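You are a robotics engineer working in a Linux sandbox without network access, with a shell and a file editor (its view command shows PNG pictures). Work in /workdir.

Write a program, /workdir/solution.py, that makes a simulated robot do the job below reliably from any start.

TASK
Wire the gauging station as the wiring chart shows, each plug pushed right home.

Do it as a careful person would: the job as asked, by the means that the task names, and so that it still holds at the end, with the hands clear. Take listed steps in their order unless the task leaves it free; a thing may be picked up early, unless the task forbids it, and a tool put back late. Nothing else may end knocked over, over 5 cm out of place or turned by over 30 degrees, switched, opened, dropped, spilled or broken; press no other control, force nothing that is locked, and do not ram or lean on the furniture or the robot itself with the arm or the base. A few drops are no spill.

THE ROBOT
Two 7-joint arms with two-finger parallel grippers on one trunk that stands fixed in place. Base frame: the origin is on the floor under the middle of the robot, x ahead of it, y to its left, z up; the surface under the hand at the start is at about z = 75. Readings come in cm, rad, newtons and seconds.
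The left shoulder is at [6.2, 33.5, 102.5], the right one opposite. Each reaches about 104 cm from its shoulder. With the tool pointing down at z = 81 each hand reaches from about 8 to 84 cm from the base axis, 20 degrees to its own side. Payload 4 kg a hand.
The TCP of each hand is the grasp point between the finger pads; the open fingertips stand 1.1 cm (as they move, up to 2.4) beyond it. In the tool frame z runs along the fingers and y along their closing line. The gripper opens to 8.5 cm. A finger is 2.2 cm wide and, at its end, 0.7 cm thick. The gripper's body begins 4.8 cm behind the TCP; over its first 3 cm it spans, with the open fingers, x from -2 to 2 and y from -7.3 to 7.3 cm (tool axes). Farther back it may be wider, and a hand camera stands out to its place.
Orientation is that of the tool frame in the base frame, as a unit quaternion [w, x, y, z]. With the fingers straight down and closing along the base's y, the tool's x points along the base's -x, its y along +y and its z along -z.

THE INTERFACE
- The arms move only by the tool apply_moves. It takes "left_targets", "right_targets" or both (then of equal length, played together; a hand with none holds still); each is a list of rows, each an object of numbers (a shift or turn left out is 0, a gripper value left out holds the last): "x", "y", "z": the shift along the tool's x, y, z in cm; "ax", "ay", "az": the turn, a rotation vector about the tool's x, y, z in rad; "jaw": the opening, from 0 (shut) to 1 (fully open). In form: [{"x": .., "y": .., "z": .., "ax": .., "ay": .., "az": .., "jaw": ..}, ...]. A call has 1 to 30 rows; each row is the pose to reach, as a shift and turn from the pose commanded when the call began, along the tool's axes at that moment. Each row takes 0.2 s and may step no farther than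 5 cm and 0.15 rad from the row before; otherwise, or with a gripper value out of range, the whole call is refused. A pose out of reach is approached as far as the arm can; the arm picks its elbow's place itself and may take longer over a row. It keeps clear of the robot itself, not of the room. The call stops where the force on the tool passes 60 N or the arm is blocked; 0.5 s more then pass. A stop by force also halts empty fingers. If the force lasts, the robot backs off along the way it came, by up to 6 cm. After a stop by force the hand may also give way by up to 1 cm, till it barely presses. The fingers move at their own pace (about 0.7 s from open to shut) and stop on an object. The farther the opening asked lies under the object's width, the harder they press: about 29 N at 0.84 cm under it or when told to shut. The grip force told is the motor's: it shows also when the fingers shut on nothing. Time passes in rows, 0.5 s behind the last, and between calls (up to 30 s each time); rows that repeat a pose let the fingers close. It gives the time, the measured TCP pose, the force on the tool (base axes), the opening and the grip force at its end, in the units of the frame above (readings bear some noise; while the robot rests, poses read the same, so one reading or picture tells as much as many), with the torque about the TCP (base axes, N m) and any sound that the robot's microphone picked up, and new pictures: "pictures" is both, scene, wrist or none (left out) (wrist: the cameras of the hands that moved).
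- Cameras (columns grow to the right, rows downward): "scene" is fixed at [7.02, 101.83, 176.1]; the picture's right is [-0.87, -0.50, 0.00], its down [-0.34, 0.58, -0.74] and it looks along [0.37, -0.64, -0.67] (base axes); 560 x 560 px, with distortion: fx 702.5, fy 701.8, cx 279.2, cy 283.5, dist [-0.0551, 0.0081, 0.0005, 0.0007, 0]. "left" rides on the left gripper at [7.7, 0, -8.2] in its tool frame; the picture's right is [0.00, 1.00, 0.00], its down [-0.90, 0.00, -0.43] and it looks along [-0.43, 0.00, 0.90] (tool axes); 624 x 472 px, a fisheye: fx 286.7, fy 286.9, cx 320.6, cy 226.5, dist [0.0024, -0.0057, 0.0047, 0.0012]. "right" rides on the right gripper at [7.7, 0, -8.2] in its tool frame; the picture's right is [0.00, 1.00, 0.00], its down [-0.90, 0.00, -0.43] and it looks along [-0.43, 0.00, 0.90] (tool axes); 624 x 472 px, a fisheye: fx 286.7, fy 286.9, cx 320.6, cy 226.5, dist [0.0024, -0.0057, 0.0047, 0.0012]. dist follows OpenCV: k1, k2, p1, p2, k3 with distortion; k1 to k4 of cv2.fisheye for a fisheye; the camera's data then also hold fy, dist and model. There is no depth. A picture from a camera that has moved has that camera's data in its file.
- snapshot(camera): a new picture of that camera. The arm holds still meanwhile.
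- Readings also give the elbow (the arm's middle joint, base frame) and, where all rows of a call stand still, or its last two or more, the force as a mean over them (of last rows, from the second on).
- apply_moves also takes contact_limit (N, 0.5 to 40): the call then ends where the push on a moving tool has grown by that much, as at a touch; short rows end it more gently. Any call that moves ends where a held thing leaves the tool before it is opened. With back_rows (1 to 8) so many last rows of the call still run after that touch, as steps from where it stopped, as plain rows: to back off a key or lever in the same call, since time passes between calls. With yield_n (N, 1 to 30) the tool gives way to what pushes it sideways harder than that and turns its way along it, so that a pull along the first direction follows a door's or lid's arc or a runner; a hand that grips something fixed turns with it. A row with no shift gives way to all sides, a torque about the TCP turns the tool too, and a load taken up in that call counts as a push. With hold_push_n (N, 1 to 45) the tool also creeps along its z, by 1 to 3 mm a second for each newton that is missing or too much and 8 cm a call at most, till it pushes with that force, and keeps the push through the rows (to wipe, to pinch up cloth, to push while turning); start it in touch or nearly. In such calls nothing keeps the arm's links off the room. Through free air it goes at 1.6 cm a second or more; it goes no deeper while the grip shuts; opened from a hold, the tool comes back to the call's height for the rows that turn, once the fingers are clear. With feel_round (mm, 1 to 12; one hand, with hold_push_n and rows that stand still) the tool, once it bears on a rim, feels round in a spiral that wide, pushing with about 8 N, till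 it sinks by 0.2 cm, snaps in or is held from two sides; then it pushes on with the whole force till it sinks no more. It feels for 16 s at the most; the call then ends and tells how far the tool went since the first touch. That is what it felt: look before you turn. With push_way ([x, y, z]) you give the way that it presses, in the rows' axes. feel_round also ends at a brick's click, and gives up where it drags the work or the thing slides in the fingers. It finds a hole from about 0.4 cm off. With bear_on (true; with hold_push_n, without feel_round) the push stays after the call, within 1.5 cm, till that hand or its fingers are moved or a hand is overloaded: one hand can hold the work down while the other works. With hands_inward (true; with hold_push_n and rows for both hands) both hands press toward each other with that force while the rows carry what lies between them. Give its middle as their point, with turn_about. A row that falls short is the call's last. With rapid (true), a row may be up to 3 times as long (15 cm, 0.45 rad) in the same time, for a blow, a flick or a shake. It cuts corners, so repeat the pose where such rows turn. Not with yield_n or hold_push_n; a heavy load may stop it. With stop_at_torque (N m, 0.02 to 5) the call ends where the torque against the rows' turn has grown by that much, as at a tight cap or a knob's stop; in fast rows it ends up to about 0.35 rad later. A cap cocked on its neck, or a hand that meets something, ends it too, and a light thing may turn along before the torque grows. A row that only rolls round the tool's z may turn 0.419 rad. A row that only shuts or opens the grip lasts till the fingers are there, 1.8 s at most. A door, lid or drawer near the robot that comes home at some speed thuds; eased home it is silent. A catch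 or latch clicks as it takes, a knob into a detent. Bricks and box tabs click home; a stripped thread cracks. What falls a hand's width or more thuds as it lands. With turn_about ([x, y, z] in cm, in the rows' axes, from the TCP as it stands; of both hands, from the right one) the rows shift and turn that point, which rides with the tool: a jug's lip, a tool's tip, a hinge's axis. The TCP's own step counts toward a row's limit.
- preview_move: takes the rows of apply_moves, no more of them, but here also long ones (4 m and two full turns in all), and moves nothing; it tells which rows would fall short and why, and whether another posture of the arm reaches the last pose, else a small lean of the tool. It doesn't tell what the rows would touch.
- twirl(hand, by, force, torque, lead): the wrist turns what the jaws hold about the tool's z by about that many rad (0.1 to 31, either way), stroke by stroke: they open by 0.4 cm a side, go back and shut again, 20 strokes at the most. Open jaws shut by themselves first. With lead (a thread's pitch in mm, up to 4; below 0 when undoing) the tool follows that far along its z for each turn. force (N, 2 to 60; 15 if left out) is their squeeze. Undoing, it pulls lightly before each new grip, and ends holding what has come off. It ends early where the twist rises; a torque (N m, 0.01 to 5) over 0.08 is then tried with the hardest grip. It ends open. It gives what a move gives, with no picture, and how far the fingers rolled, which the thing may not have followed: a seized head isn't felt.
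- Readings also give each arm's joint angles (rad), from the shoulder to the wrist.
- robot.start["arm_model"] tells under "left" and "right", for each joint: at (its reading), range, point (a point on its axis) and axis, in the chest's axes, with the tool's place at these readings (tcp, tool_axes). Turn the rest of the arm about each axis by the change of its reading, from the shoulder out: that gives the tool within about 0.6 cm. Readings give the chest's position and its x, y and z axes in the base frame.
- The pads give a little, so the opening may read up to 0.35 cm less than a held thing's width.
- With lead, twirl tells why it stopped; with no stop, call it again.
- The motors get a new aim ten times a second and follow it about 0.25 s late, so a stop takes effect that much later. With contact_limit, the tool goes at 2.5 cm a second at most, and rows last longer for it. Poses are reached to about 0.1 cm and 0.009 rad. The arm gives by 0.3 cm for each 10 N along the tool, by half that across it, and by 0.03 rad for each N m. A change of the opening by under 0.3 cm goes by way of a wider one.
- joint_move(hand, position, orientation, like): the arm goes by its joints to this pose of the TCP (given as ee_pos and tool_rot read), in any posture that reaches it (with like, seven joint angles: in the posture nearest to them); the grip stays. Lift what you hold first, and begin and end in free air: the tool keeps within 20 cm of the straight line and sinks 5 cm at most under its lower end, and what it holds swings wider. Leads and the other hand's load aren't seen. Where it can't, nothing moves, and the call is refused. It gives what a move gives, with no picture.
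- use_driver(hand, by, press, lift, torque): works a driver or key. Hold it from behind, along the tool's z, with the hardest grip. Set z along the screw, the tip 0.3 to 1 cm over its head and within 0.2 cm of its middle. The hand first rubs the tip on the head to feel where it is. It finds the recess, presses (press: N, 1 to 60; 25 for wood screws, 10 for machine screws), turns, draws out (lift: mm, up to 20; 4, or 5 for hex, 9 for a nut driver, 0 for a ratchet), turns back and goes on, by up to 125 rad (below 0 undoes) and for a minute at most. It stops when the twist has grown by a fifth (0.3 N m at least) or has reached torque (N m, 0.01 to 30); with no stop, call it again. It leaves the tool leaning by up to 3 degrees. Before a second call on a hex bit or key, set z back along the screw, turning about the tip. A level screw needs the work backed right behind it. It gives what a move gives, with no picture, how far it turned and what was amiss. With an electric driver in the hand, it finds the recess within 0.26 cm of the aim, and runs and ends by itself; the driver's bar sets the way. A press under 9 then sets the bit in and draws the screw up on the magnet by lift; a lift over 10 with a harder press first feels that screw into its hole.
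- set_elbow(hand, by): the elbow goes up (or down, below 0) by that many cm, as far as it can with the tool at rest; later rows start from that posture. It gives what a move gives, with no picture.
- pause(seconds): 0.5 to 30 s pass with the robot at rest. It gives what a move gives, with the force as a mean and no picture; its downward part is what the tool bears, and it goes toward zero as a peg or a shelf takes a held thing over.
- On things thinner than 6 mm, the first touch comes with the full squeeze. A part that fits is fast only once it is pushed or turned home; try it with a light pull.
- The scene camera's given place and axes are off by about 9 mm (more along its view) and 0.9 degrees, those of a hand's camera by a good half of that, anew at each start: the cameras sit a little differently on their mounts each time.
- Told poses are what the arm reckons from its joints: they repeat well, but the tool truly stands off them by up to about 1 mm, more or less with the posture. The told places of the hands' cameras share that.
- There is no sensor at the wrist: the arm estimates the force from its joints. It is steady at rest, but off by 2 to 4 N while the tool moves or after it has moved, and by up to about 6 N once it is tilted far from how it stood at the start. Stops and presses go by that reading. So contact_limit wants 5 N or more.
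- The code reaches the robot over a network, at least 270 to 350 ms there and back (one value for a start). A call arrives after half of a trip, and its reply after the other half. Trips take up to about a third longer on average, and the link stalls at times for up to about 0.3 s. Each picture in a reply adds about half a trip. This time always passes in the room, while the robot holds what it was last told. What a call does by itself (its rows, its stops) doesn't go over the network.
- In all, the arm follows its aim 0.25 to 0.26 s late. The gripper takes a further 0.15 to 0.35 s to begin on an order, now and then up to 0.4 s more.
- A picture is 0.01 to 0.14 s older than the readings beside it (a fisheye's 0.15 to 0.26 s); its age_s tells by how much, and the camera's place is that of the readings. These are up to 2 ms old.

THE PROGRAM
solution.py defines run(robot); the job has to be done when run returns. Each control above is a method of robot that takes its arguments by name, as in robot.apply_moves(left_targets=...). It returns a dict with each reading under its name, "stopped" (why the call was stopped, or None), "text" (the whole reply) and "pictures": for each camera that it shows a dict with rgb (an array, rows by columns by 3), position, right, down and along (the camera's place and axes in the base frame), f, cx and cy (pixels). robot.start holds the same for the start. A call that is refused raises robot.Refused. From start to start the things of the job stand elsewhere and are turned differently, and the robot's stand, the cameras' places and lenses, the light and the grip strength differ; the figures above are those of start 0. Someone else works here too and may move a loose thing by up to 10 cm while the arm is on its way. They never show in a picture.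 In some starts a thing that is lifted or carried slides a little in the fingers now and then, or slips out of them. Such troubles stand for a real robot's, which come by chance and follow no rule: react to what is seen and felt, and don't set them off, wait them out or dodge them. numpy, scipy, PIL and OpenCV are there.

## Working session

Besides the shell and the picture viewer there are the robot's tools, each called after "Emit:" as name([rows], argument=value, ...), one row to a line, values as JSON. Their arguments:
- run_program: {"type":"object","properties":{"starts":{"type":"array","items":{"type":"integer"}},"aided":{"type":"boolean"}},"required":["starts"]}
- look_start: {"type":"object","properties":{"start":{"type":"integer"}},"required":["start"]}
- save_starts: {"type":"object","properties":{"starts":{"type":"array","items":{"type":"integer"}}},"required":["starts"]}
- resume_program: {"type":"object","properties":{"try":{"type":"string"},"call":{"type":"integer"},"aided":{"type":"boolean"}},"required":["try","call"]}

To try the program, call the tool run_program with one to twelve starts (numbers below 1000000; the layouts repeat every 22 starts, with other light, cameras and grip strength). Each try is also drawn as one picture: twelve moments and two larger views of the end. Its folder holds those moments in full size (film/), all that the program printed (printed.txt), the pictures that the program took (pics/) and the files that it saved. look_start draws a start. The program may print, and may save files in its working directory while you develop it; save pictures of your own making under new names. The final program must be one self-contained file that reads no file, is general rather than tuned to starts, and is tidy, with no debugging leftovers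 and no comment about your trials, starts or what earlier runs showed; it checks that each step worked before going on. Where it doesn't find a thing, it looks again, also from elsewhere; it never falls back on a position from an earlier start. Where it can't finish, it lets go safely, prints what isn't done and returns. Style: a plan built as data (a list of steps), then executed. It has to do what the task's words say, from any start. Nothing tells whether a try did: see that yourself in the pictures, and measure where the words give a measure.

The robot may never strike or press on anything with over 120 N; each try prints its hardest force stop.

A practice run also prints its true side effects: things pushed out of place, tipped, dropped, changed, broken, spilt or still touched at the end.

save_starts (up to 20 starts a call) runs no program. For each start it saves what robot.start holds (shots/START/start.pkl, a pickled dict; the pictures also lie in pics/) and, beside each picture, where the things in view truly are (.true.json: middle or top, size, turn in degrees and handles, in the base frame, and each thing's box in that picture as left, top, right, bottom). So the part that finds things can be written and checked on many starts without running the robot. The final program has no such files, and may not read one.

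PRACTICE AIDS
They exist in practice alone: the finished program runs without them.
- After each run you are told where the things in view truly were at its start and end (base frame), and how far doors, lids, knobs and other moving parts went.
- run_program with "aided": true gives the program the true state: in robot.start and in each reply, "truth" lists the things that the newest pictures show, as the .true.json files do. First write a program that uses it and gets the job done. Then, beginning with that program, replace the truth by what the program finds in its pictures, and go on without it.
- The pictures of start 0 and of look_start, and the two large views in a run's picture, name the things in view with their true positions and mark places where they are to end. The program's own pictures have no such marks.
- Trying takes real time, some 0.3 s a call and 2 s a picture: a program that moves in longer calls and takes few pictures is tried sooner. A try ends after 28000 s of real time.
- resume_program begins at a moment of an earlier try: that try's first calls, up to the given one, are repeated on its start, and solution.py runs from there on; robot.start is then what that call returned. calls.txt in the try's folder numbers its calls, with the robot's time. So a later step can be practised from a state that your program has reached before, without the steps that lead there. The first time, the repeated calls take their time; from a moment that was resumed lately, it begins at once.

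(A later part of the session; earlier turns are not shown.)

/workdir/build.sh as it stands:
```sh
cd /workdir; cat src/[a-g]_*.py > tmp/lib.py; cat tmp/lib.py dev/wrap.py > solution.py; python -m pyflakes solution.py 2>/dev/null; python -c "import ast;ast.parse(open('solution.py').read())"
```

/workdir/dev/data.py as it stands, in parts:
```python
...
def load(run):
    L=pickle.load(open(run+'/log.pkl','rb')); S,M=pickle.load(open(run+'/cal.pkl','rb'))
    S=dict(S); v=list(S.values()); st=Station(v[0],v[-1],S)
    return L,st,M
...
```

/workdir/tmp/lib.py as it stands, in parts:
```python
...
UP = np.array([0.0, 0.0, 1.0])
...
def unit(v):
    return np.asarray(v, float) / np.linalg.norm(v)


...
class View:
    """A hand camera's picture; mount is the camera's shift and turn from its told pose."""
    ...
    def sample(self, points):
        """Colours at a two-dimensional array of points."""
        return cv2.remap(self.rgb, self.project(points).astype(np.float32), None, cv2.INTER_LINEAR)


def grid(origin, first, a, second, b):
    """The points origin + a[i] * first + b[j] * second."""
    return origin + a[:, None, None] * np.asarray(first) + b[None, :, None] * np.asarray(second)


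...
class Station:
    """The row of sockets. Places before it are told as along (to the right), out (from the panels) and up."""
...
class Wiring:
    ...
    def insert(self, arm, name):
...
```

```bash
cd /workdir && sed -n 1,330p src/g_job.py
```

```text
# ---------------------------------------------------------------- the work

Lead = namedtuple("Lead", "colour sockets")
Grasp = namedtuple("Grasp", "arm plug backwards")
Held = namedtuple("Held", "colour offset backwards")
TILT = 0.2
OPEN = 2.6
LEAD_LENGTH = 55.0


def fingers_at(point, heading, clear, tilt=TILT):
    """The hand's pose with the fingertips over a point, their lowest corner that clear of the bench."""
    rot = attitude(heading, tilt)
    return np.r_[point[:2], TABLE + clear + 1.1 * np.sin(tilt)] - 2.4 * rot[:, 2], rot


def grasp_pose(plug, backwards=False, clear=0.15, shift=0.0):
    return fingers_at(plug.pos + (shift - 0.25) * ahead(plug.heading), plug.heading + np.pi * backwards, clear)


def hand_outline(pos, rot, jaw):
    """Points on the outside of the fingers, the gripper's body and its camera."""
    z = np.linspace(-12.0, 2.4, 25)
    half = np.interp(z, [-10.0, -7.8, -6.5, -2.2, -1.8, 1.4, 2.4],
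                     np.r_[4.5, 7.1, 7.1, jaw / 2 + np.array([3.4, 1.3, 1.3, 0.7])])
    deep = np.interp(z, [-12.0, -7.8, -4.8, -1.8], [4.0, 2.0, 2.0, 1.1])
    signs = np.stack(np.meshgrid(*[[-1, 0, 1]] * 3), -1).reshape(-1, 3)
    body = [np.c_[x * deep, y * half, z] for x, y, _ in signs[::3]]
    return pos + np.vstack(body + [CAMERA + 2.2 * signs]) @ rot.T


class Wiring:
    """The robot at the station: what it knows, and the steps that it can take."""
    # Hand, and the camera's place as a share of the row's length and as cm out from the panels.
    LOOKOUTS = [("left", 0.12, 23.0), ("right", 0.9, 23.0), ("left", 0.4, 18.0), ("right", 0.68, 18.0),
                ("left", -0.12, 26.0), ("right", 1.1, 26.0)]
    SOCKETS = ["probe A", "probe B", "probe C", "probe D", "unit 1", "unit 2", "unit 3", "unit 4",
               "unit lamp", "unit start", "signal lamp", "start sensor"]

    def __init__(self, robot):
        self.arms = {hand: Arm(robot, hand) for hand in ("left", "right")}
        self.active = "left"
        self.station = None
        self.benches, self.loose = [], []

    def call_up(self, hand):
        """Sends the other arm out of the way and returns this one, raised."""
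        for arm in self.arms.values():
            if arm.hand != hand:
                arm.go_home()
        self.active = hand
        self.arms[hand].rise()
        return self.arms[hand]

    # ------------------------------------------------------------ looking

    def find_station(self):
        views = []
        for arm, y in zip(self.arms.values(), (27.0, -22.0)):
            arm.turn_wrist_over()
            arm.travel(*camera_pose(np.array([35.0, y, 112.0]), 0.0, 0.35))
            views.append(arm.look())
        ends = find_row(views)
        if ends is None:
            raise Trouble("no row of sockets is in sight")
        row, views = Station(*ends), []
        for hand, side in (("left", 1), ("right", -1)):
            arm = self.call_up(hand)
            for share, yaw, dip, roll in ((0.2, -0.55, 0.72, 0.0), (0.05, 0.0, 0.9, 0.0), (0.2, 0.0, 0.8, -0.3),
                                          (0.42, 0.0, 0.75, 0.3), (0.3, 0.55, 0.72, 0.0)):
                heading = row.heading + side * yaw
                target = row.place((0.5 - side * (0.5 - share)) * row.length, 0.0, SOCKET_HEIGHT)
                sight = ahead(heading) * np.cos(dip) - UP * np.sin(dip)
                arm.travel(*camera_pose(target - 24.0 * sight, heading, np.pi / 2 - dip - 0.4, side * roll))
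                views.append(arm.look())
        sockets = measure_sockets(views, ends, [arm.mount for arm in self.arms.values()])
        if len(sockets) != len(self.SOCKETS):
            raise Trouble(f"{len(sockets)} sockets are in sight, not {len(self.SOCKETS)}")
        self.station = Station(sockets[0], sockets[-1], dict(zip(self.SOCKETS, sockets)))

    def survey(self, enough):
        """Looks the bench over for loose plugs, from one place after another till enough() holds."""
        station, self.benches, self.loose = self.station, [], []
        lookouts = sorted(self.LOOKOUTS[:2], key=lambda lookout: lookout[0] != self.active) + self.LOOKOUTS[2:]
        for hand, share, out in lookouts:
            arm, along = self.call_up(hand), share * station.length
            pose = camera_pose(station.place(along, out, 38.0), station.heading, 0.0)
            if arm.posture(*pose) is None:
                continue
            arm.travel(*pose)
            view = arm.look()
            self.benches.append(Bench(view, station, station.place(along, 16.0), (22.0, 40.0)))
            seated = [view.locate(view.project(station.seat(name)), PLUG_LEVEL) for name in station.seated]
            for colour in TINTS:
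                self.loose += [plug for plug in self.benches[-1].plugs(colour)
                               if all(np.linalg.norm(plug.pos - place) > 2.5 for place in seated)]
            if enough():
                break

    def plugs(self, colour, floor=0.0):
        """The loose plugs of a colour that the last survey showed, the clearest first."""
        count = 2 - list(self.station.seated.values()).count(colour)
        return distinct([plug for plug in self.loose if plug.colour == colour and plug.score > floor])[:count]

    # ------------------------------------------------------------ choosing

    def fits(self, arm, pos, rot, jaw=OPEN):
        return not self.station.blocks(hand_outline(pos, rot, jaw)) and arm.reaches(pos, rot)

    def crowded(self, plug):
        """Whether another plug lies where the fingers have to go."""
        for colour in TINTS:
            for other in self.plugs(colour, 0.7):
                body = other.pos - plug.pos + np.outer(np.linspace(-1.5, 1.5, 7), ahead(other.heading))
                u, v = np.abs(body @ ahead(plug.heading)), np.abs(body @ ahead(plug.heading + np.pi / 2))
                if other is not plug and ((u < 1.6) & (v < 2.6)).any():
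                    return True
        return False

    def grasps(self, plug):
        """The ways to take hold of a plug where it lies."""
        if plug is None or self.crowded(plug):
            return []
        return [Grasp(arm, plug, backwards) for backwards in (False, True) for arm in self.arms.values()
                if self.fits(arm, *grasp_pose(plug, backwards))]

    def before_socket(self, arm, name, offset=np.array([0.0, 0.0, 2.0])):
        """The hand's pose with a plug, held at that offset, just before a socket; None if out of reach."""
        for roll in (0.0, 0.2, 0.35):
            rot = attitude(self.station.heading, TILT, roll if arm.hand == "right" else -roll)
            pos = self.station.seat(name) - 2.1 * self.station.into - rot @ offset
            if arm.posture(np.r_[pos[:2], SAFE] - 3.0 * self.station.into, rot, pos + 2.5 * self.station.into) is not None:
                return pos, rot
        return None

    def anchor(self, colour):
        """The socket that holds one plug of a lead, or None."""
        return next((self.station.sockets[name] for name, seated in self.station.seated.items()
                     if seated == colour), None)

    # ------------------------------------------------------------ handling

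    def lower(self, arm, pos):
        """Goes straight down to a place near the bench; returns how far above it something was touched."""
        arm.move(pos + 3.0 * UP)
        touched = (arm.move(pos + 0.8 * UP, stride=0.5, contact_limit=8)
                   or arm.move(pos, stride=0.12, contact_limit=6))
        if not touched:
            return 0.0
        arm.move(arm.pos + 0.1 * UP)
        return arm.aim[0][2] - pos[2]

    def hover(self, grasp):
        """Brings the open fingers over a plug and finds it anew from there. Returns it and the view of it."""
        arm, plug, backwards = grasp
        for _ in range(4):
            pos, rot = grasp_pose(plug, backwards)
            if not self.fits(arm, pos + 0.3 * UP - 0.3 * self.station.into, rot):
                break
            if np.linalg.norm((pos - arm.pos)[:2]) > 5.0 or np.linalg.norm(rotvec(arm.rot.T @ rot)) > 0.3:
                arm.go_above(pos, rot)
            arm.move(pos + 6.0 * UP, rot, jaw=OPEN, rest=2)
            bench = Bench(arm.look(), self.station, plug.pos, (12.0, 12.0))
            seen = next(iter(bench.plugs(plug.colour)), None)
            print('hover', seen and (seen.pos - plug.pos, round(wrap(seen.heading - plug.heading), 2), round(seen.score, 2)))
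            if seen is None:
                break
            if np.linalg.norm(seen.pos - plug.pos) < 1.0 and abs(wrap(seen.heading - plug.heading)) < 0.2:
                return seen, bench
            plug = seen
        raise Trouble(f"the {plug.colour} plug is not where it can be taken")

    def comb(self, grasp):
        """Runs the open fingers along a plug, which pushes off a cable that lies across it."""
        arm, plug, backwards = grasp
        for begin, end in ((-3.0, 4.0), (3.5, -3.5), (-3.0, 2.0)):
            poses = [grasp_pose(plug, backwards, 0.45, shift) for shift in (begin, end)]
            if all(self.fits(arm, *pose) for pose in poses):
                arm.move(poses[0][0] + 6.0 * UP, poses[0][1])
                high = self.lower(arm, poses[0][0])
                arm.move(poses[1][0] + high * UP, stride=0.5, contact_limit=10)
                arm.move(arm.aim[0] + 6.0 * UP)
                return

    def pick(self, grasp):
        arm = self.call_up(grasp.arm.hand)
        plug, bench = self.hover(grasp)
        print('cover', round(bench.strangers(plug, (-1.5, 1.5), (0.0, 0.3)), 2), 'beside', round(bench.strangers(plug, (-1.6, 1.2), (0.9, 1.4)), 2),
              round(bench.strangers(plug, (-1.6, 1.2), (1.5, 2.1)), 2))
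        for _ in range(2):
            if bench.strangers(plug, (-1.5, 1.5), (0.0, 0.3)) > 0.5:
                self.comb(grasp._replace(plug=plug))
                plug, bench = self.hover(grasp._replace(plug=plug))
                print('combed', round(bench.strangers(plug, (-1.5, 1.5), (0.0, 0.3)), 2))
        clear = 0.45 if bench.strangers(plug, (-1.6, 1.2), (0.9, 1.4)) > 0.5 else 0.15
        pos, rot = grasp_pose(plug, grasp.backwards, clear)
        arm.move(pos + 5.0 * UP, rot)
        high = self.lower(arm, pos)
        if clear + high > 0.75:
            raise Trouble(f"something keeps the fingers off the {plug.colour} plug")
        arm.move(jaw=0.0, rest=3)
        print('closed', clear, round(high, 2), arm.width)
        if not 1.25 < arm.width < 1.52:
            arm.move(jaw=OPEN, rest=3)
            raise Trouble(f"the fingers did not get the {plug.colour} plug alone")
        arm.held = Held(plug.colour, arm.rot.T @ (plug.pos - arm.pos) * [1, 0, 1], grasp.backwards)
        anchor, lifted = self.anchor(plug.colour), np.r_[pos[:2], SAFE]
        if anchor is not None and np.linalg.norm(lifted - anchor) > 42.0:
            lifted += unit((anchor - lifted) * [1, 1, 0]) * (np.linalg.norm(lifted - anchor) - 42.0)
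        arm.follow([(arm.aim[0] + 2.5 * UP, rot), (lifted, rot)], stride=2.0)
        self.check_hold(arm)

    @staticmethod
    def check_hold(arm):
        if not 1.2 < arm.width < 1.6:
            raise Trouble(f"the {arm.held.colour} plug slipped out of the fingers")

    def rake(self, plug):
        """Draws a plug away from the panels with the shut fingers."""
        station = self.station
        along, out, _ = station.coordinates(plug.pos)
        for shift in (0.0, -1.0, 1.0, -2.0, 2.0):
            pos, rot = fingers_at(station.place(along + shift, max(out - 2.3, 1.45)), station.heading, 0.45, 0.25)
            for hand in sorted(self.arms, reverse=bool(pos[1] < 0)):
                if self.fits(self.arms[hand], pos, rot, 0.0):
                    arm = self.call_up(hand)
                    arm.go_above(pos, rot)
                    arm.move(pos + 8.0 * UP, jaw=0.0, rest=3)
                    high = self.lower(arm, pos)
                    print('rake', round(out, 1), round(high, 2))
                    arm.move(arm.aim[0] - max(10.0 - out, 5.0) * station.into, stride=0.5, contact_limit=12)
                    arm.move(arm.aim[0] + 0.5 * station.into + 3.0 * UP)
                    return
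        raise Trouble(f"the {plug.colour} plug lies where the fingers cannot get at it")

    def tow(self, arm, other):
        """Pulls a lead by the held plug till its other one comes out into the open."""
        station = self.station
        along = np.clip(station.coordinates(arm.pos)[0], -8.0, station.length + 10.0)
        for out in (30.0, 26.0, 22.0, 16.0, 10.0):
            pos, span = station.place(along, out), 0.0
            if other is not None:
                back = (other.pos - pos) * [1, 1, 0]
                span = np.linalg.norm(back)
                if not self.grasps(Plug(other.colour, other.pos - 14.0 * unit(back), np.arctan2(*back[1::-1]), 1.0)):
                    continue
            pos[2] += np.sqrt(np.clip((LEAD_LENGTH + 16.0) ** 2 - span ** 2, 18.0 ** 2, 60.0 ** 2))
            for tilt in (TILT, 0.6, 0.9):
                if arm.posture(pos, attitude(station.heading, tilt)) is not None:
                    print('tow', np.array(station.coordinates(pos)), tilt)
                    arm.travel(pos, attitude(station.heading, tilt))
                    self.check_hold(arm)
                    return

    def lay_down(self, arm, name=None):
        """Lays the held plug on a free place, if it can be one from where it can go into the named socket."""
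        station, held = self.station, arm.held
        places = grid(station.place(0.0, 0.0, PLUG_LEVEL - TABLE), station.right,
                      np.arange(-10.0, station.length + 12.0, 1.5), -station.into, np.arange(11.0, 31.0, 1.5))
        room = np.max([bench.room(places, held.colour) for bench in self.benches], axis=0)
        wish = station.seat(name) - 20.0 * station.into if name else arm.pos
        cost = 0.08 * np.linalg.norm(places - wish, axis=-1) - np.minimum(room, 3.5)
        if (anchor := self.anchor(held.colour)) is not None:
            cost += 100.0 * (np.linalg.norm(places - anchor, axis=-1) > 42.0)
        takers = [a for a in self.arms.values() if name is None or self.before_socket(a, name)]
        for place in places.reshape(-1, 3)[np.argsort(cost.ravel())[:400]]:
            for heading in station.heading + np.array([0.0, 1.3, -1.3]):
                plug = Plug(held.colour, place, heading, 1.0)
                rot = attitude(heading + np.pi * held.backwards, TILT)
                pos = place + 0.1 * UP - rot @ held.offset
                if self.fits(arm, pos, rot) and any(self.fits(a, *grasp_pose(plug)) for a in takers):
                    print('lay down', np.array(station.coordinates(place)), round(heading, 1))
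                    arm.go_above(pos, rot)
                    self.lower(arm, pos)
                    return self.release(arm)
        raise Trouble(f"there is no free place for the {held.colour} plug")

    @staticmethod
    def release(arm):
        arm.held = None
        arm.move(jaw=2.5, rest=3)
        arm.move(arm.aim[0] + 4.0 * UP, stride=1.5)
        arm.rise()

    def insert(self, arm, name):
        station, colour = self.station, arm.held.colour
        pos, rot = self.before_socket(arm, name, arm.held.offset)
        arm.travel(np.r_[pos[:2], SAFE] - 3.0 * station.into, rot, pos + 2.5 * station.into)
        arm.look()
        self.check_hold(arm)
        arm.move(pos + 5.5 * UP, stride=2.0)
        if arm.move(pos, stride=0.5, contact_limit=8):
            raise Trouble(f"something is in the way before {name}")
        for lift in (0.0, 0.5, -0.5):
            arm.move(pos + lift * UP, rot)
            arm.move(rest=2, hold_push_n=20, feel_round=5, push_way=(rot.T @ station.into).tolist())
            home = "snap" in arm.text
            print('insert', name, home, arm.pos + arm.rot @ arm.held.offset - station.seat(name))
            if home or arm.move(arm.pos - 2.0 * station.into, stride=0.1, contact_limit=7):
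                if not home:
                    arm.move(rest=2, hold_push_n=25, push_way=(rot.T @ station.into).tolist())
                station.seated[name] = colour
                return self.release(arm)
            self.check_hold(arm)
        raise Trouble(f"the {colour} plug did not go into {name}")

    def recover(self):
        """Frees the hands after trouble: a plug that is still held is laid down."""
        arm = self.arms[self.active]
        if arm.held is None or arm.width < 1.0:
            return self.release(arm)
        arm.move(arm.pos - 1.5 * self.station.into + 1.0 * UP)
        arm.rise()
        self.lay_down(arm)

    # ------------------------------------------------------------ steps

    def plug_in(self, lead, failures):
        """Puts one more plug of a lead into its socket, or else brings it to a better place."""
        station = self.station
        empty = [name for name in self.SOCKETS if name in lead.sockets and name not in station.seated]
        self.survey(lambda: len(self.plugs(lead.colour, 0.72)) == len(empty))
        plugs = sorted(self.plugs(lead.colour), key=lambda plug: -plug.pos[1])
        print(lead.colour, empty, [(np.array(station.coordinates(p.pos)[:2]).round(1).tolist(), round(float(p.heading), 1), round(float(p.score), 2)) for p in plugs])
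        if not plugs:
            raise Trouble(f"no loose {lead.colour} plug is in sight")
        if len(plugs) == 2:
            choices = sorted(zip(plugs, empty, plugs[::-1]), reverse=failures % 2 == 1,
                             key=lambda choice: np.linalg.norm(station.sockets[choice[1]] - choice[2].pos))
        else:
```

```bash
cd /workdir && sed -n 330,800p src/g_job.py; cat dev/wrap.py dev/data.py dev/mont.py
```

```text
        else:
            name = min(empty, key=lambda name: np.linalg.norm(station.sockets[name] - plugs[0].pos))
            choices = [(plugs[0], name, None)]
        for plug, name, other in choices:
            if grasps := self.grasps(plug):
                break
        else:
            return self.rake(max(plugs, key=lambda plug: station.coordinates(plug.pos)[1]))
        grasps.sort(key=lambda grasp: (grasp.arm.hand == "left") != (plug.pos[1] + station.sockets[name][1] > 0))
        direct = [grasp for grasp in grasps if not grasp.backwards and self.before_socket(grasp.arm, name)]
        grasp = (direct or grasps)[0]
        self.pick(grasp)
        if len(empty) == 2 and not self.grasps(other):
            self.tow(grasp.arm, other)
        if direct:
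            self.insert(grasp.arm, name)
        else:
            self.lay_down(grasp.arm, name)

    def wire(self, lead):
        failures = 0
        for _ in range(8):
            if all(name in self.station.seated for name in lead.sockets) or failures == 3:
                return
            try:
                self.plug_in(lead, failures)
            except Trouble as trouble:
                print(trouble)
                failures += 1
                self.recover()

    def inspect(self):
        station = self.station
        for hand, share in (("left", 0.1), ("left", 0.42), ("right", 0.6), ("right", 0.9)):
            arm = self.call_up(hand)
            pose = camera_pose(station.place(share * station.length, 12.0, 28.0), station.heading, 0.1)
            if arm.posture(*pose) is not None:
                arm.travel(*pose)
                arm.look()


CHART = [Lead("red", ("probe A", "unit 2")), Lead("yellow", ("probe B", "unit 4")), Lead("green", ("probe C", "unit 1")),
         Lead("blue", ("probe D", "unit 3")), Lead("white", ("signal lamp", "unit lamp")),
         Lead("black", ("start sensor", "unit start"))]


def run(robot):
    job = Wiring(robot)
    job.find_station()
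    keep(job)
    job.survey(lambda: len(job.benches) == 2)
    leads = sorted(CHART, key=lambda lead: min([job.station.coordinates(p.pos)[1] for p in job.plugs(lead.colour)] + [99]))
    for lead in leads * 2:
        job.wire(lead)
    job.inspect()
    for arm in job.arms.values():
        arm.go_home()
    print("NOT DONE:", [name for name in job.SOCKETS if name not in job.station.seated])


# ---- development logging
import pickle as _pickle
np.set_printoptions(precision=2, suppress=True, linewidth=200, legacy='1.25')
_JOB = []
def keep(job): _JOB.append(job)
class _Spy:
    def __init__(s, r):
        s._r = r; s.start = r.start; s.Refused = r.Refused; s.n = 0; s.f = open('trace.txt', 'w'); s.pics = []
        s.chain = {h: Chain(r.start, h) for h in ('left', 'right')}
    def __getattr__(s, name):
        def call(**kw):
            import traceback
            who = '>'.join(f.name for f in traceback.extract_stack()[:-1] if f.filename.endswith('solution.py') and f.name not in ('run', '_run', '<module>', 'follow', 'move', 'look', 'wire', 'plug_in', 'to_joints'))
            try: d = getattr(s._r, name)(**kw)
            except s.Refused as e:
                print('REFUSED', name, e, who, file=s.f, flush=True); raise
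            s.n += 1
            if name == 'snapshot':
                p = d['pictures'][kw['camera']]
                s.pics.append(dict(p, name=f'{s.n} ' + who[-45:], n=s.n, hand=kw['camera'], truth=d.get('truth'), state=s.last if hasattr(s, 'last') else None,
                                   seated=dict(_JOB[0].station.seated) if _JOB and _JOB[0].station else {}))
                print(s.n, 'pic', len(s.pics) - 1, kw['camera'], who, file=s.f, flush=True)
            elif 'left_ee_pos' in d:
                s.last = {k: v for k, v in d.items() if k not in ('pictures', 'text')}
                hs = [h for h in ('left', 'right') if h + '_targets' in kw or kw.get('hand') == h]
                ex = [l[:150] for l in d['text'].split('\n') if not l.startswith(('left_', 'right_', 'chest', 't:', 'left joints', 'right joints', 'stops so'))]
                for h in hs:
                    q = d[h + '_joint angles']
                    print(s.n, d['t'], name[:5], h, np.array(d[h + '_ee_pos']), 'F', np.array(d[h + '_wrist_force']), 'w', d[h + '_gripper_width'],
                          'lean %.2f' % Chain.lean(s.chain[h].forward(q)[2]), 'ey %.0f' % d[h + '_elbow'][1], who, ex or '', file=s.f, flush=True)
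            return d
        return call
_run = run
def run(robot):
    spy = _Spy(robot)
    import builtins
    def _p(*a, **k):
        if 'file' in k: return builtins.print(*a, **k)
        builtins.print('##', *a, file=spy.f, flush=True)
        if a and (isinstance(a[0], Exception) or str(a[0]).lower().startswith(('not done', 'done'))): builtins.print(*a, **k)
    globals()['print'] = _p
    try: _run(spy)
    finally:
        _pickle.dump(spy.pics, open('log.pkl', 'wb'))
        if _JOB and _JOB[0].station:
            _pickle.dump((_JOB[0].station.sockets, {h: a.mount for h, a in _JOB[0].arms.items()}), open('cal.pkl', 'wb'))
import sys,pickle,time,glob,json,re
exec(open('/workdir/tmp/lib.py').read())
np.set_printoptions(precision=2,suppress=True,linewidth=200,legacy='1.25')
def load(run):
    L=pickle.load(open(run+'/log.pkl','rb')); S,M=pickle.load(open(run+'/cal.pkl','rb'))
    S=dict(S); v=list(S.values()); st=Station(v[0],v[-1],S)
    return L,st,M
def under(p):
    h=p['hand']; s=p['state']; w,x,y,z=s[h+'_tool_rot']; R=Rotation.from_quat([x,y,z,w]).as_matrix()
    pos=np.array(s[h+'_ee_pos'])+2.4*R[:,2]
    return np.r_[pos[:2],PLUG_LEVEL],np.arctan2(-R[1,0],-R[0,0])
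def hovers(run,colour=None):
    out=[];c=None
    for l in open(run+'/trace.txt'):
        m=re.match(r'## (red|yellow|green|blue|white|black) ',l)
        if m: c=m.group(1)
        m=re.match(r'\d+ pic (\d+) .*hover',l)
        if m and colour in (None,c): out.append((int(m.group(1)),c))
    return out
def show(b,layer=None):
    im=np.clip(np.exp(b.tint)*150,0,255).astype(np.uint8)[...,::-1] if layer is None else np.dstack([np.clip(layer*255,0,255).astype(np.uint8)]*3)
    return np.ascontiguousarray(im[::-1,::-1])
def parts(b,p):
    o=[]
    for outline,black,w in b.OUTLINE:
        u,v=outline.T
        pts=p.pos+np.outer(u,ahead(p.heading))+np.outer(v,ahead(p.heading+np.pi/2))
        o.append(b.read(b.shares['black' if black else p.colour],pts[None]).mean())
    return np.array(o)
import sys,pickle,cv2,numpy as np
l=pickle.load(open(sys.argv[1]+'/log.pkl','rb')); sel=sys.argv[2:]
l=[dict(p,i=i) for i,p in enumerate(l)]
if sel: l=[l[int(i)] for i in sel]
ims=[]
for p in l:
    if p['hand']=='scene':
        im=cv2.resize(np.ascontiguousarray(p['rgb'][60:484,:,::-1]),(624,472))
    else: im=np.ascontiguousarray(p['rgb'][::-1,::-1,::-1])
    cv2.putText(im,f"{p['i']}: "+p['name'],(5,465),0,0.6,(0,255,255),2); ims.append(im)
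n=3 if len(ims)!=4 and len(ims)>2 else min(2,len(ims))
while len(ims)%n: ims.append(ims[0]*0)
cv2.imwrite('/workdir/tmp/a.png',np.vstack([np.hstack(ims[i:i+n]) for i in range(0,len(ims),n)]))
```

```bash
cd /workdir && python - <<'E'
import pickle,cv2,numpy as np,glob
ims=[]
for r in ['runs/010_start0','runs/010_start3','runs/010_start7','runs/011_start14','runs/011_start19','runs/011_start21']:
    L=pickle.load(open(r+'/log.pkl','rb'))
    p=L[12]
    print(r,len(L),p['name'],np.round(p['position'],1),np.round(p['along'],2))
    ims.append(np.ascontiguousarray(p['rgb'][::-1,::-1,::-1]))
cv2.imwrite('tmp/a.png',np.vstack([np.hstack(ims[:3]),np.hstack(ims[3:])]))
E
cat shots/0/pics/*scene*.true.json 2>/dev/null | head -c 3000; ls shots/0 shots/0/pics
```

```text
runs/010_start0 15 39  [ 59.7  12.2 117. ] [ 0.98  0.   -0.18]
runs/010_start3 15 39  [ 58.9  12.4 117. ] [ 0.98 -0.02 -0.18]
runs/010_start7 15 38  [ 53.5   7.8 116.9] [ 0.98 -0.03 -0.17]
runs/011_start14 15 38  [ 59.4  -2.8 117. ] [ 0.98 -0.   -0.18]
runs/011_start19 15 38  [ 54.1   7.3 117. ] [ 0.98 -0.   -0.18]
runs/011_start21 15 38  [ 50.   -3.  116.9] [ 0.98  0.02 -0.17]
{"time_s": 0.0, "things": [{"name": "green lead", "centre": [44.4, 24.0, 75.2], "corners": [[38.8, -0.3, 75.7], [38.8, -0.3, 75.7], [50.0, 48.4, 75.7], [50.0, 48.4, 75.7]], "top_z": 75.7, "box": [212, 305, 387, 455]}, {"name": "green plug", "centre": [50.5, 50.8, 75.7], "size": [1.4, 1.4, 5.4], "yaw": -52.0, "tilt": 90, "foot_top_z": [75.0, 76.4], "box": [189, 453, 214, 476]}, {"name": "green plug", "centre": [38.3, -2.8, 75.7], "size": [1.4, 1.4, 5.4], "yaw": -79.0, "tilt": 90, "foot_top_z": [75.0, 76.4], "box": [386, 292, 402, 306]}, {"name": "white lead", "centre": [46.1, 0.3, 75.2], "corners": [[45.3, -24.6, 75.7], [45.3, -24.6, 75.7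], [47.0, 25.3, 75.7], [47.0, 25.3, 75.7]], "top_z": 75.7, "box": [293, 233, 402, 371]}, {"name": "white plug", "centre": [47.1, 28.0, 75.7], "size": [1.4, 1.4, 5.8], "yaw": -111.0, "tilt": 90, "foot_top_z": [75.0, 76.4], "box": [278, 370, 295, 392]}, {"name": "white plug", "centre": [45.3, -27.3, 75.7], "size": [1.4, 1.4, 5.8], "yaw": -44.0, "tilt": 90, "foot_top_z": [75.0, 76.4], "box": [400, 220, 412, 234]}, {"name": "red lead", "centre": [53.5, 12.1, 75.3], "corners": [[54.1, 37.0, 75.7], [53.2, -12.8, 75.7], [53.2, -12.8, 75.7], [54.1, 37.0, 75.7]], "top_z": 75.7, "box": [228, 250, 350, 399]}, {"name": "red plug", "centre": [54.2, 39.4, 75.7], "size": [1.4, 1.4, 5.4], "yaw": -4.0, "tilt": 90, "foot_top_z": [75.0, 76.4], "box": [210, 398, 229, 419]}, {"name": "red plug", "centre": [53.1, -15.2, 75.7], "size": [1.4, 1.4, 5.4], "yaw": -150.0, "tilt": 90, "foot_top_z": [75.0, 76.4], "box": [349, 238, 360, 252]}, {"name": "blue lead", "centre": [55.3, -2.8, 75.3], "corners": [[54.1, 21.9, 75.8], [55.5, -27.6, 75.7], [55.5, -27.6, 75.7], [54.1, 21.9, 75.8]], "top_z": 75.8, "box": [270, 213, 368, 346]}, {"name": "blue plug", "centre": [54.3, 24.3, 75.8], "size": [1.4, 1.4, 5.4], "yaw": -157.0, "tilt": 89, "foot_top_z": [75.0, 76.5], "box": [254, 344, 271, 364]}, {"name": "blue plug", "centre": [55.6, -30.1, 75.7], "size": [1.4, 1.4, 5.4], "yaw": -48.0, "tilt": 90, "foot_top_z": [75.0, 76.4], "box": [366, 202, 377, 214]}, {"name": "black lead", "centre": [65.7, 18.0, 75.2], "corners": [[65.1, -7.0, 75.7], [65.1, -7.0, 75.7], [66.2, 43.0, 75.7], [66.2, 43.0, 75.7]], "top_z": 75.7, "box": [154, 247, 292, 397]}, {"name": "black plug", "centre": [66.3, 45.7, 75.7], "size": [1.4, 1.4, 5.8], "yaw": -63.0, "tilt": 90, "foot_top_z": [75.0, 76.4], "box": [133, 395, 155, 418]}, {"name":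 "black plug", "centre": [65.1, -9.7, 75.7], "size": [1.4, 1.4, 5.8], "yaw": -101.0, "tilt": 90, "foot_top_z": [75.0, 76.4], "box": [290, 234, 304, 248]}, {"name": "yellow lead", "centre": [69.0, -7.4, 75.2], "corners": [[69.0, 17.6, 75.7], [69.0, -32.4, 75.7], [69.0, -32.4, 75.7], [69.0, 17.6, 75.7]], "top_z": 75.7, "box": [218, 188, 327, 306]}]}shots/0:
pics
start.pkl

shots/0/pics:
000_left.json
000_left.png
000_left.true.json
000_right.json
000_right.png
000_right.true.json
000_scene.json
000_scene.png
000_scene.true.json
```

View /workdir/tmp/a.png

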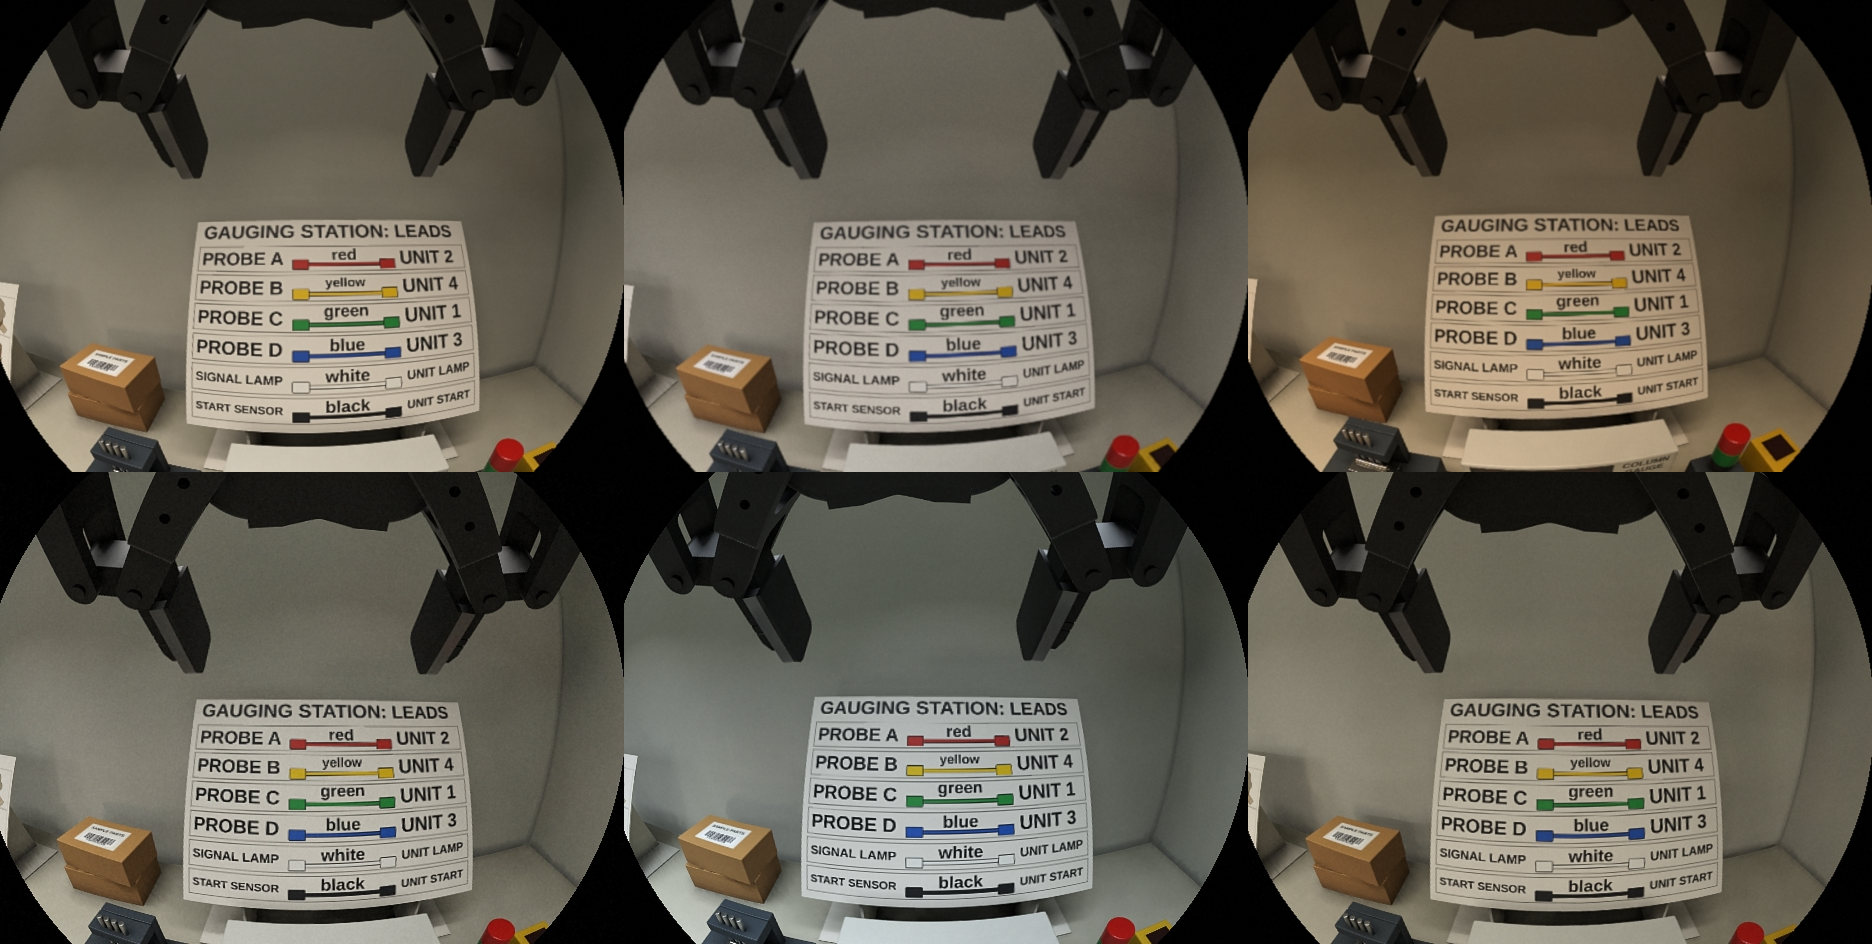

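```bash
cd /workdir && cat > src/f_chart.py <<'E'
# ---------------------------------------------------------------- the wiring chart

Lead = namedtuple("Lead", "colour sockets")
# The sockets as they follow each other in the row, from left to right.
SOCKETS = ["probe A", "probe B", "probe C", "probe D", "unit 1", "unit 2", "unit 3", "unit 4",
           "unit lamp", "unit start", "signal lamp", "start sensor"]
# Logarithm of each ink's red, green and blue over those of the paper.
INKS = {"red": (-0.1, -1.3, -1.3), "yellow": (0.0, -0.25, -1.6), "green": (-1.4, -0.4, -1.1),
        "blue": (-1.6, -1.0, -0.2), "white": (0.0, 0.0, 0.0), "black": (-1.7, -1.7, -1.7)}


def find_sheet(view, station):
    """The largest light sheet behind the station, redrawn square on; or None."""
    ticks = np.arange(-22.0, 22.0, 0.08)
    image = view.sample(grid(view.pos + 30.0 * station.into - 12.0 * UP, -UP, ticks * 0.7, station.right, ticks))
    grey = cv2.morphologyEx(image.mean(2).astype(np.uint8), cv2.MORPH_CLOSE, np.ones((13, 13)))
    light = cv2.threshold(grey, 0, 1, cv2.THRESH_OTSU)[1]
    light = cv2.morphologyEx(light, cv2.MORPH_OPEN, np.ones((61, 61)))
    outlines = cv2.findContours(light, cv2.RETR_EXTERNAL, cv2.CHAIN_APPROX_NONE)[0]
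    if not outlines:
        return None
    x, y = max(outlines, key=cv2.contourArea)[:, 0].T
    corners = [np.argmax(i * x + j * y) for i, j in ((-1, -1), (1, -1), (1, 1), (-1, 1))]
    square = cv2.getPerspectiveTransform(np.c_[x, y][corners].astype(np.float32),
                                         np.float32([[0, 0], [800, 0], [800, 560], [0, 560]]))
    return cv2.warpPerspective(image, square, (800, 560), flags=cv2.INTER_CUBIC)


def lettering(ink):
    """A line of print, and its last sign, each cropped and brought to a common size and contrast."""
    rows, columns = np.nonzero(ink > 0.5)
    line = ink[rows.min():rows.max() + 1, columns.min():columns.max() + 1]
    height = len(line)
    gap = line[:, -int(1.25 * height):-int(0.45 * height)].max(0).argmin() - int(1.25 * height)
    last = line[:, gap:][:, np.argmax(line[:, gap:].max(0) > 0.5):]
    parts = [cv2.GaussianBlur(cv2.resize(part, size, interpolation=cv2.INTER_AREA), (0, 0), blur).ravel()
             for part, size, blur in ((line, (96, 16), 2.0), (last, (14, 16), 1.2))]
    return np.concatenate([unit(part - part.mean()) for part in parts])


def printed(name):
    sheet = cv2.putText(np.zeros((90, 700), np.uint8), name.upper(), (10, 70), cv2.FONT_HERSHEY_SIMPLEX, 2, 255, 6)
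    return lettering(sheet.astype(np.float32) / 255)
E
sh build.sh; cat > tmp/t17.py <<'E'
import sys; sys.path.insert(0,'dev')
from data import *
ims=[]
for r in sorted(glob.glob('runs/010_start*')+glob.glob('runs/011_start*')):
    L=pickle.load(open(r+'/log.pkl','rb'))
    if len(L)<15: continue
    v=View(L[12],np.zeros(6)); st=Station(np.array([60,30,79.]),np.array([60,-30,79.]))
    s=find_sheet(v,st)
    ims.append(cv2.resize(np.clip(s,0,255).astype(np.uint8)[...,::-1],(400,280),interpolation=cv2.INTER_AREA))
while len(ims)%5: ims.append(ims[0]*0)
cv2.imwrite('tmp/a.png',np.vstack([np.hstack(ims[i:i+5]) for i in range(0,len(ims),5)]))
print(cv2.__version__)
import PIL; print(PIL.__version__)
E
python tmp/t17.py
```

```text
4.12.0
12.3.0
```

View /workdir/tmp/a.png

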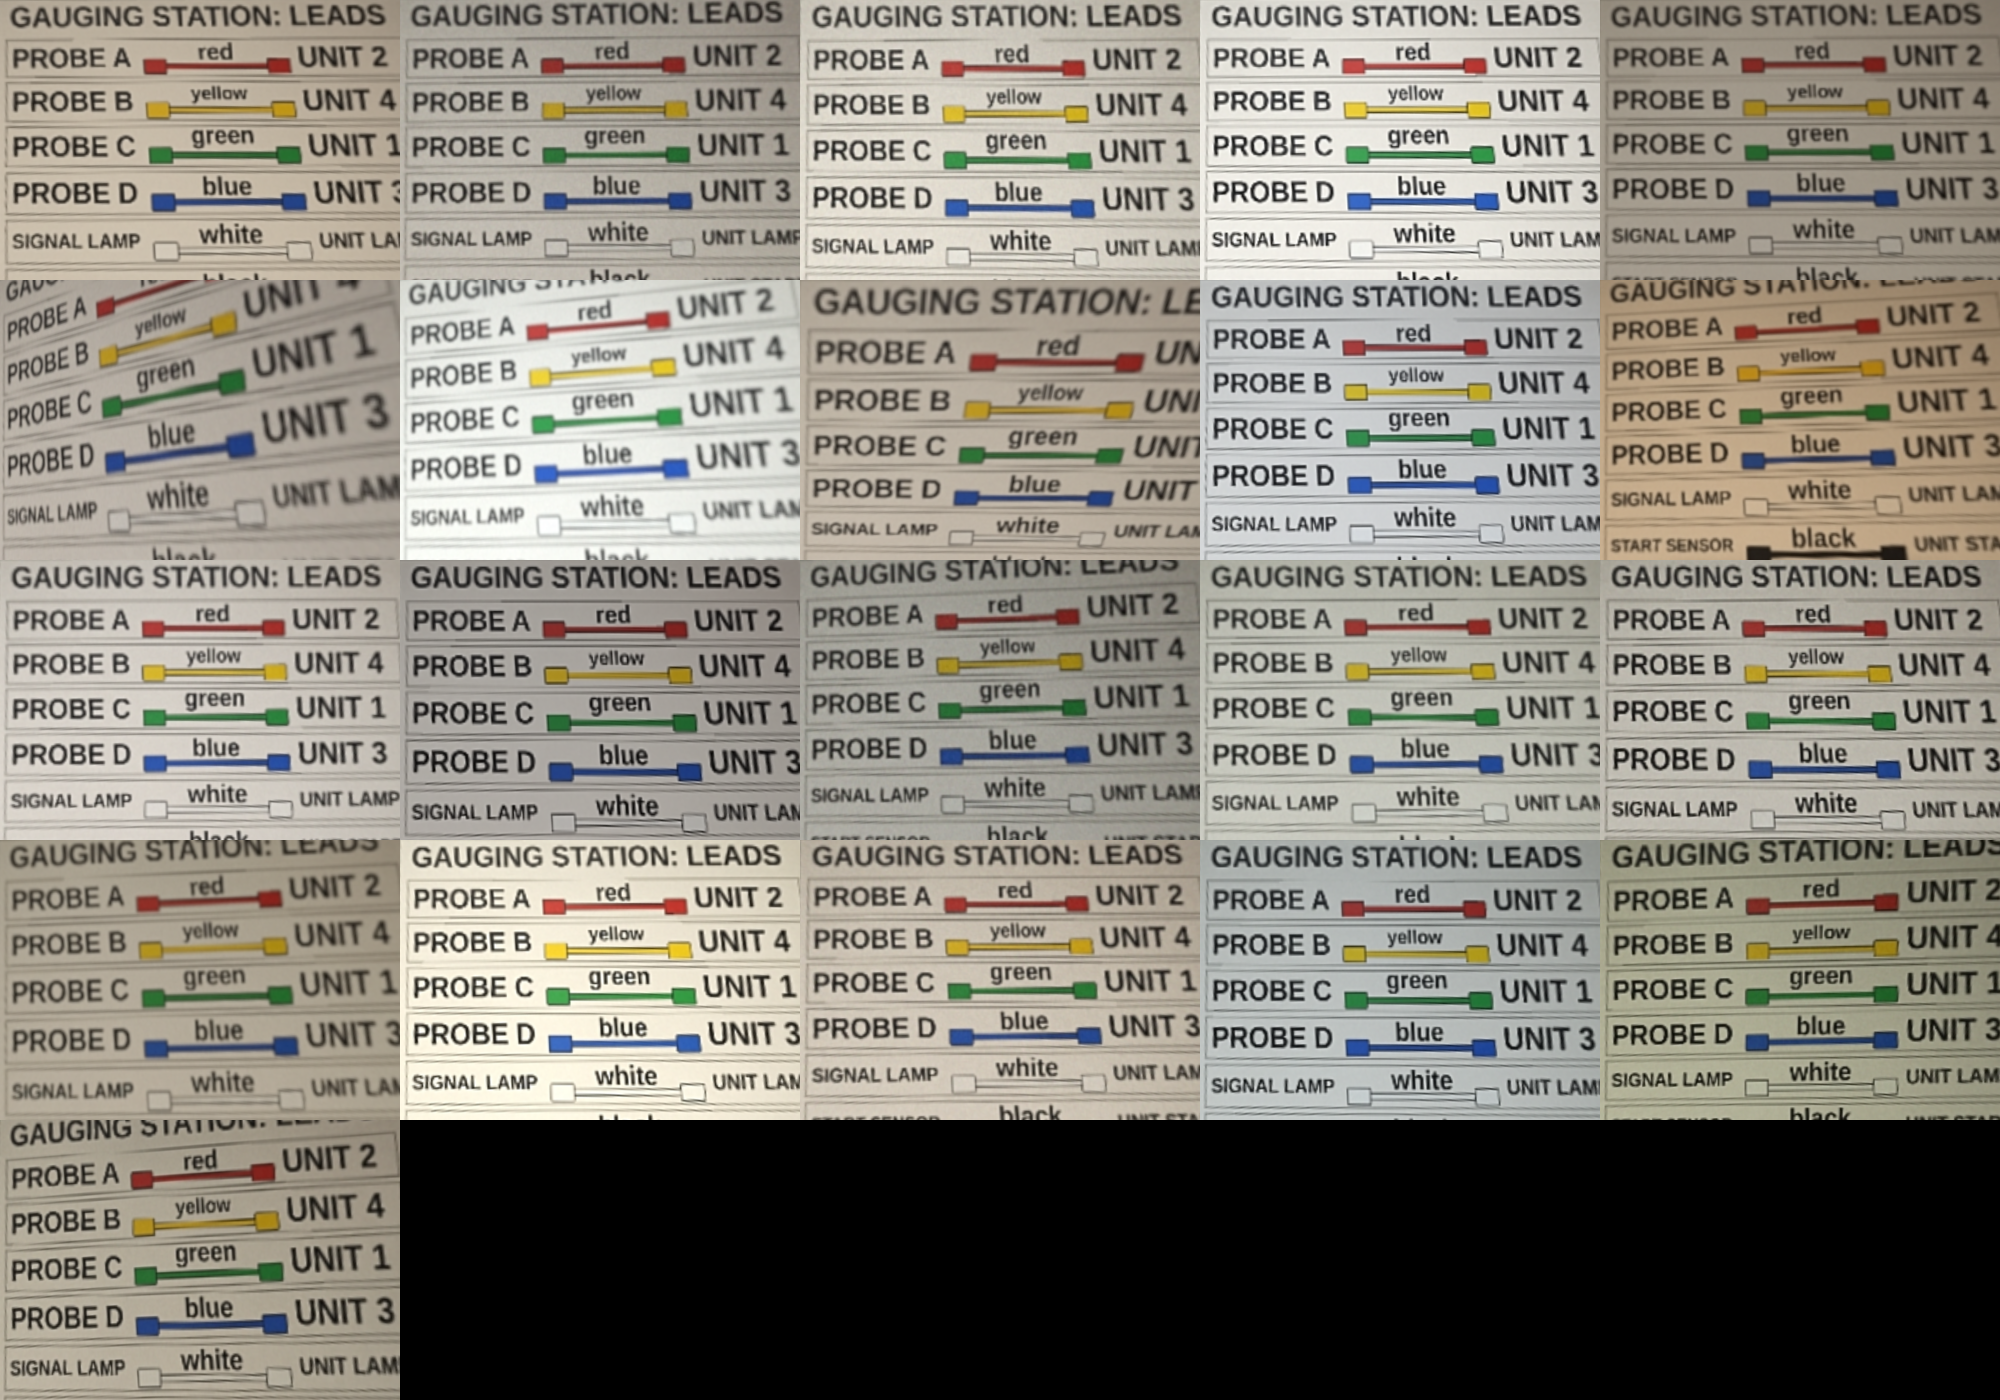

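```bash
cd /workdir && cat > tmp/t17.py <<'E'
import sys; sys.path.insert(0,'dev')
from data import *
ims=[]
for r in ['runs/010_start0','runs/010_start3','runs/010_start7','runs/011_start14','runs/011_start19','runs/011_start21']:
    L=pickle.load(open(r+'/log.pkl','rb'))
    view=View(L[12],np.zeros(6)); station=Station(np.array([60,30,79.]),np.array([60,-30,79.]))
    ticks=np.arange(-24.0, 24.0, 0.08)
    lean=0.26
    image = view.sample(grid(view.pos + 30.0 * station.into - 16.0 * UP, -UP*np.cos(lean)-station.into*np.sin(lean), ticks, station.right, ticks))
    grey=image.mean(2)
    paper=cv2.morphologyEx(cv2.GaussianBlur(grey,(0,0),1), cv2.MORPH_CLOSE, np.ones((25, 25)))
    ink=1-grey/(paper+1)
    ims.append(np.vstack([np.clip(image,0,255).astype(np.uint8)[...,::-1],np.dstack([np.clip(ink*400,0,255).astype(np.uint8)]*3)]))
cv2.imwrite('tmp/a.png',np.hstack(ims[:3]))
E
python tmp/t17.py
```

```text
(no output)
```

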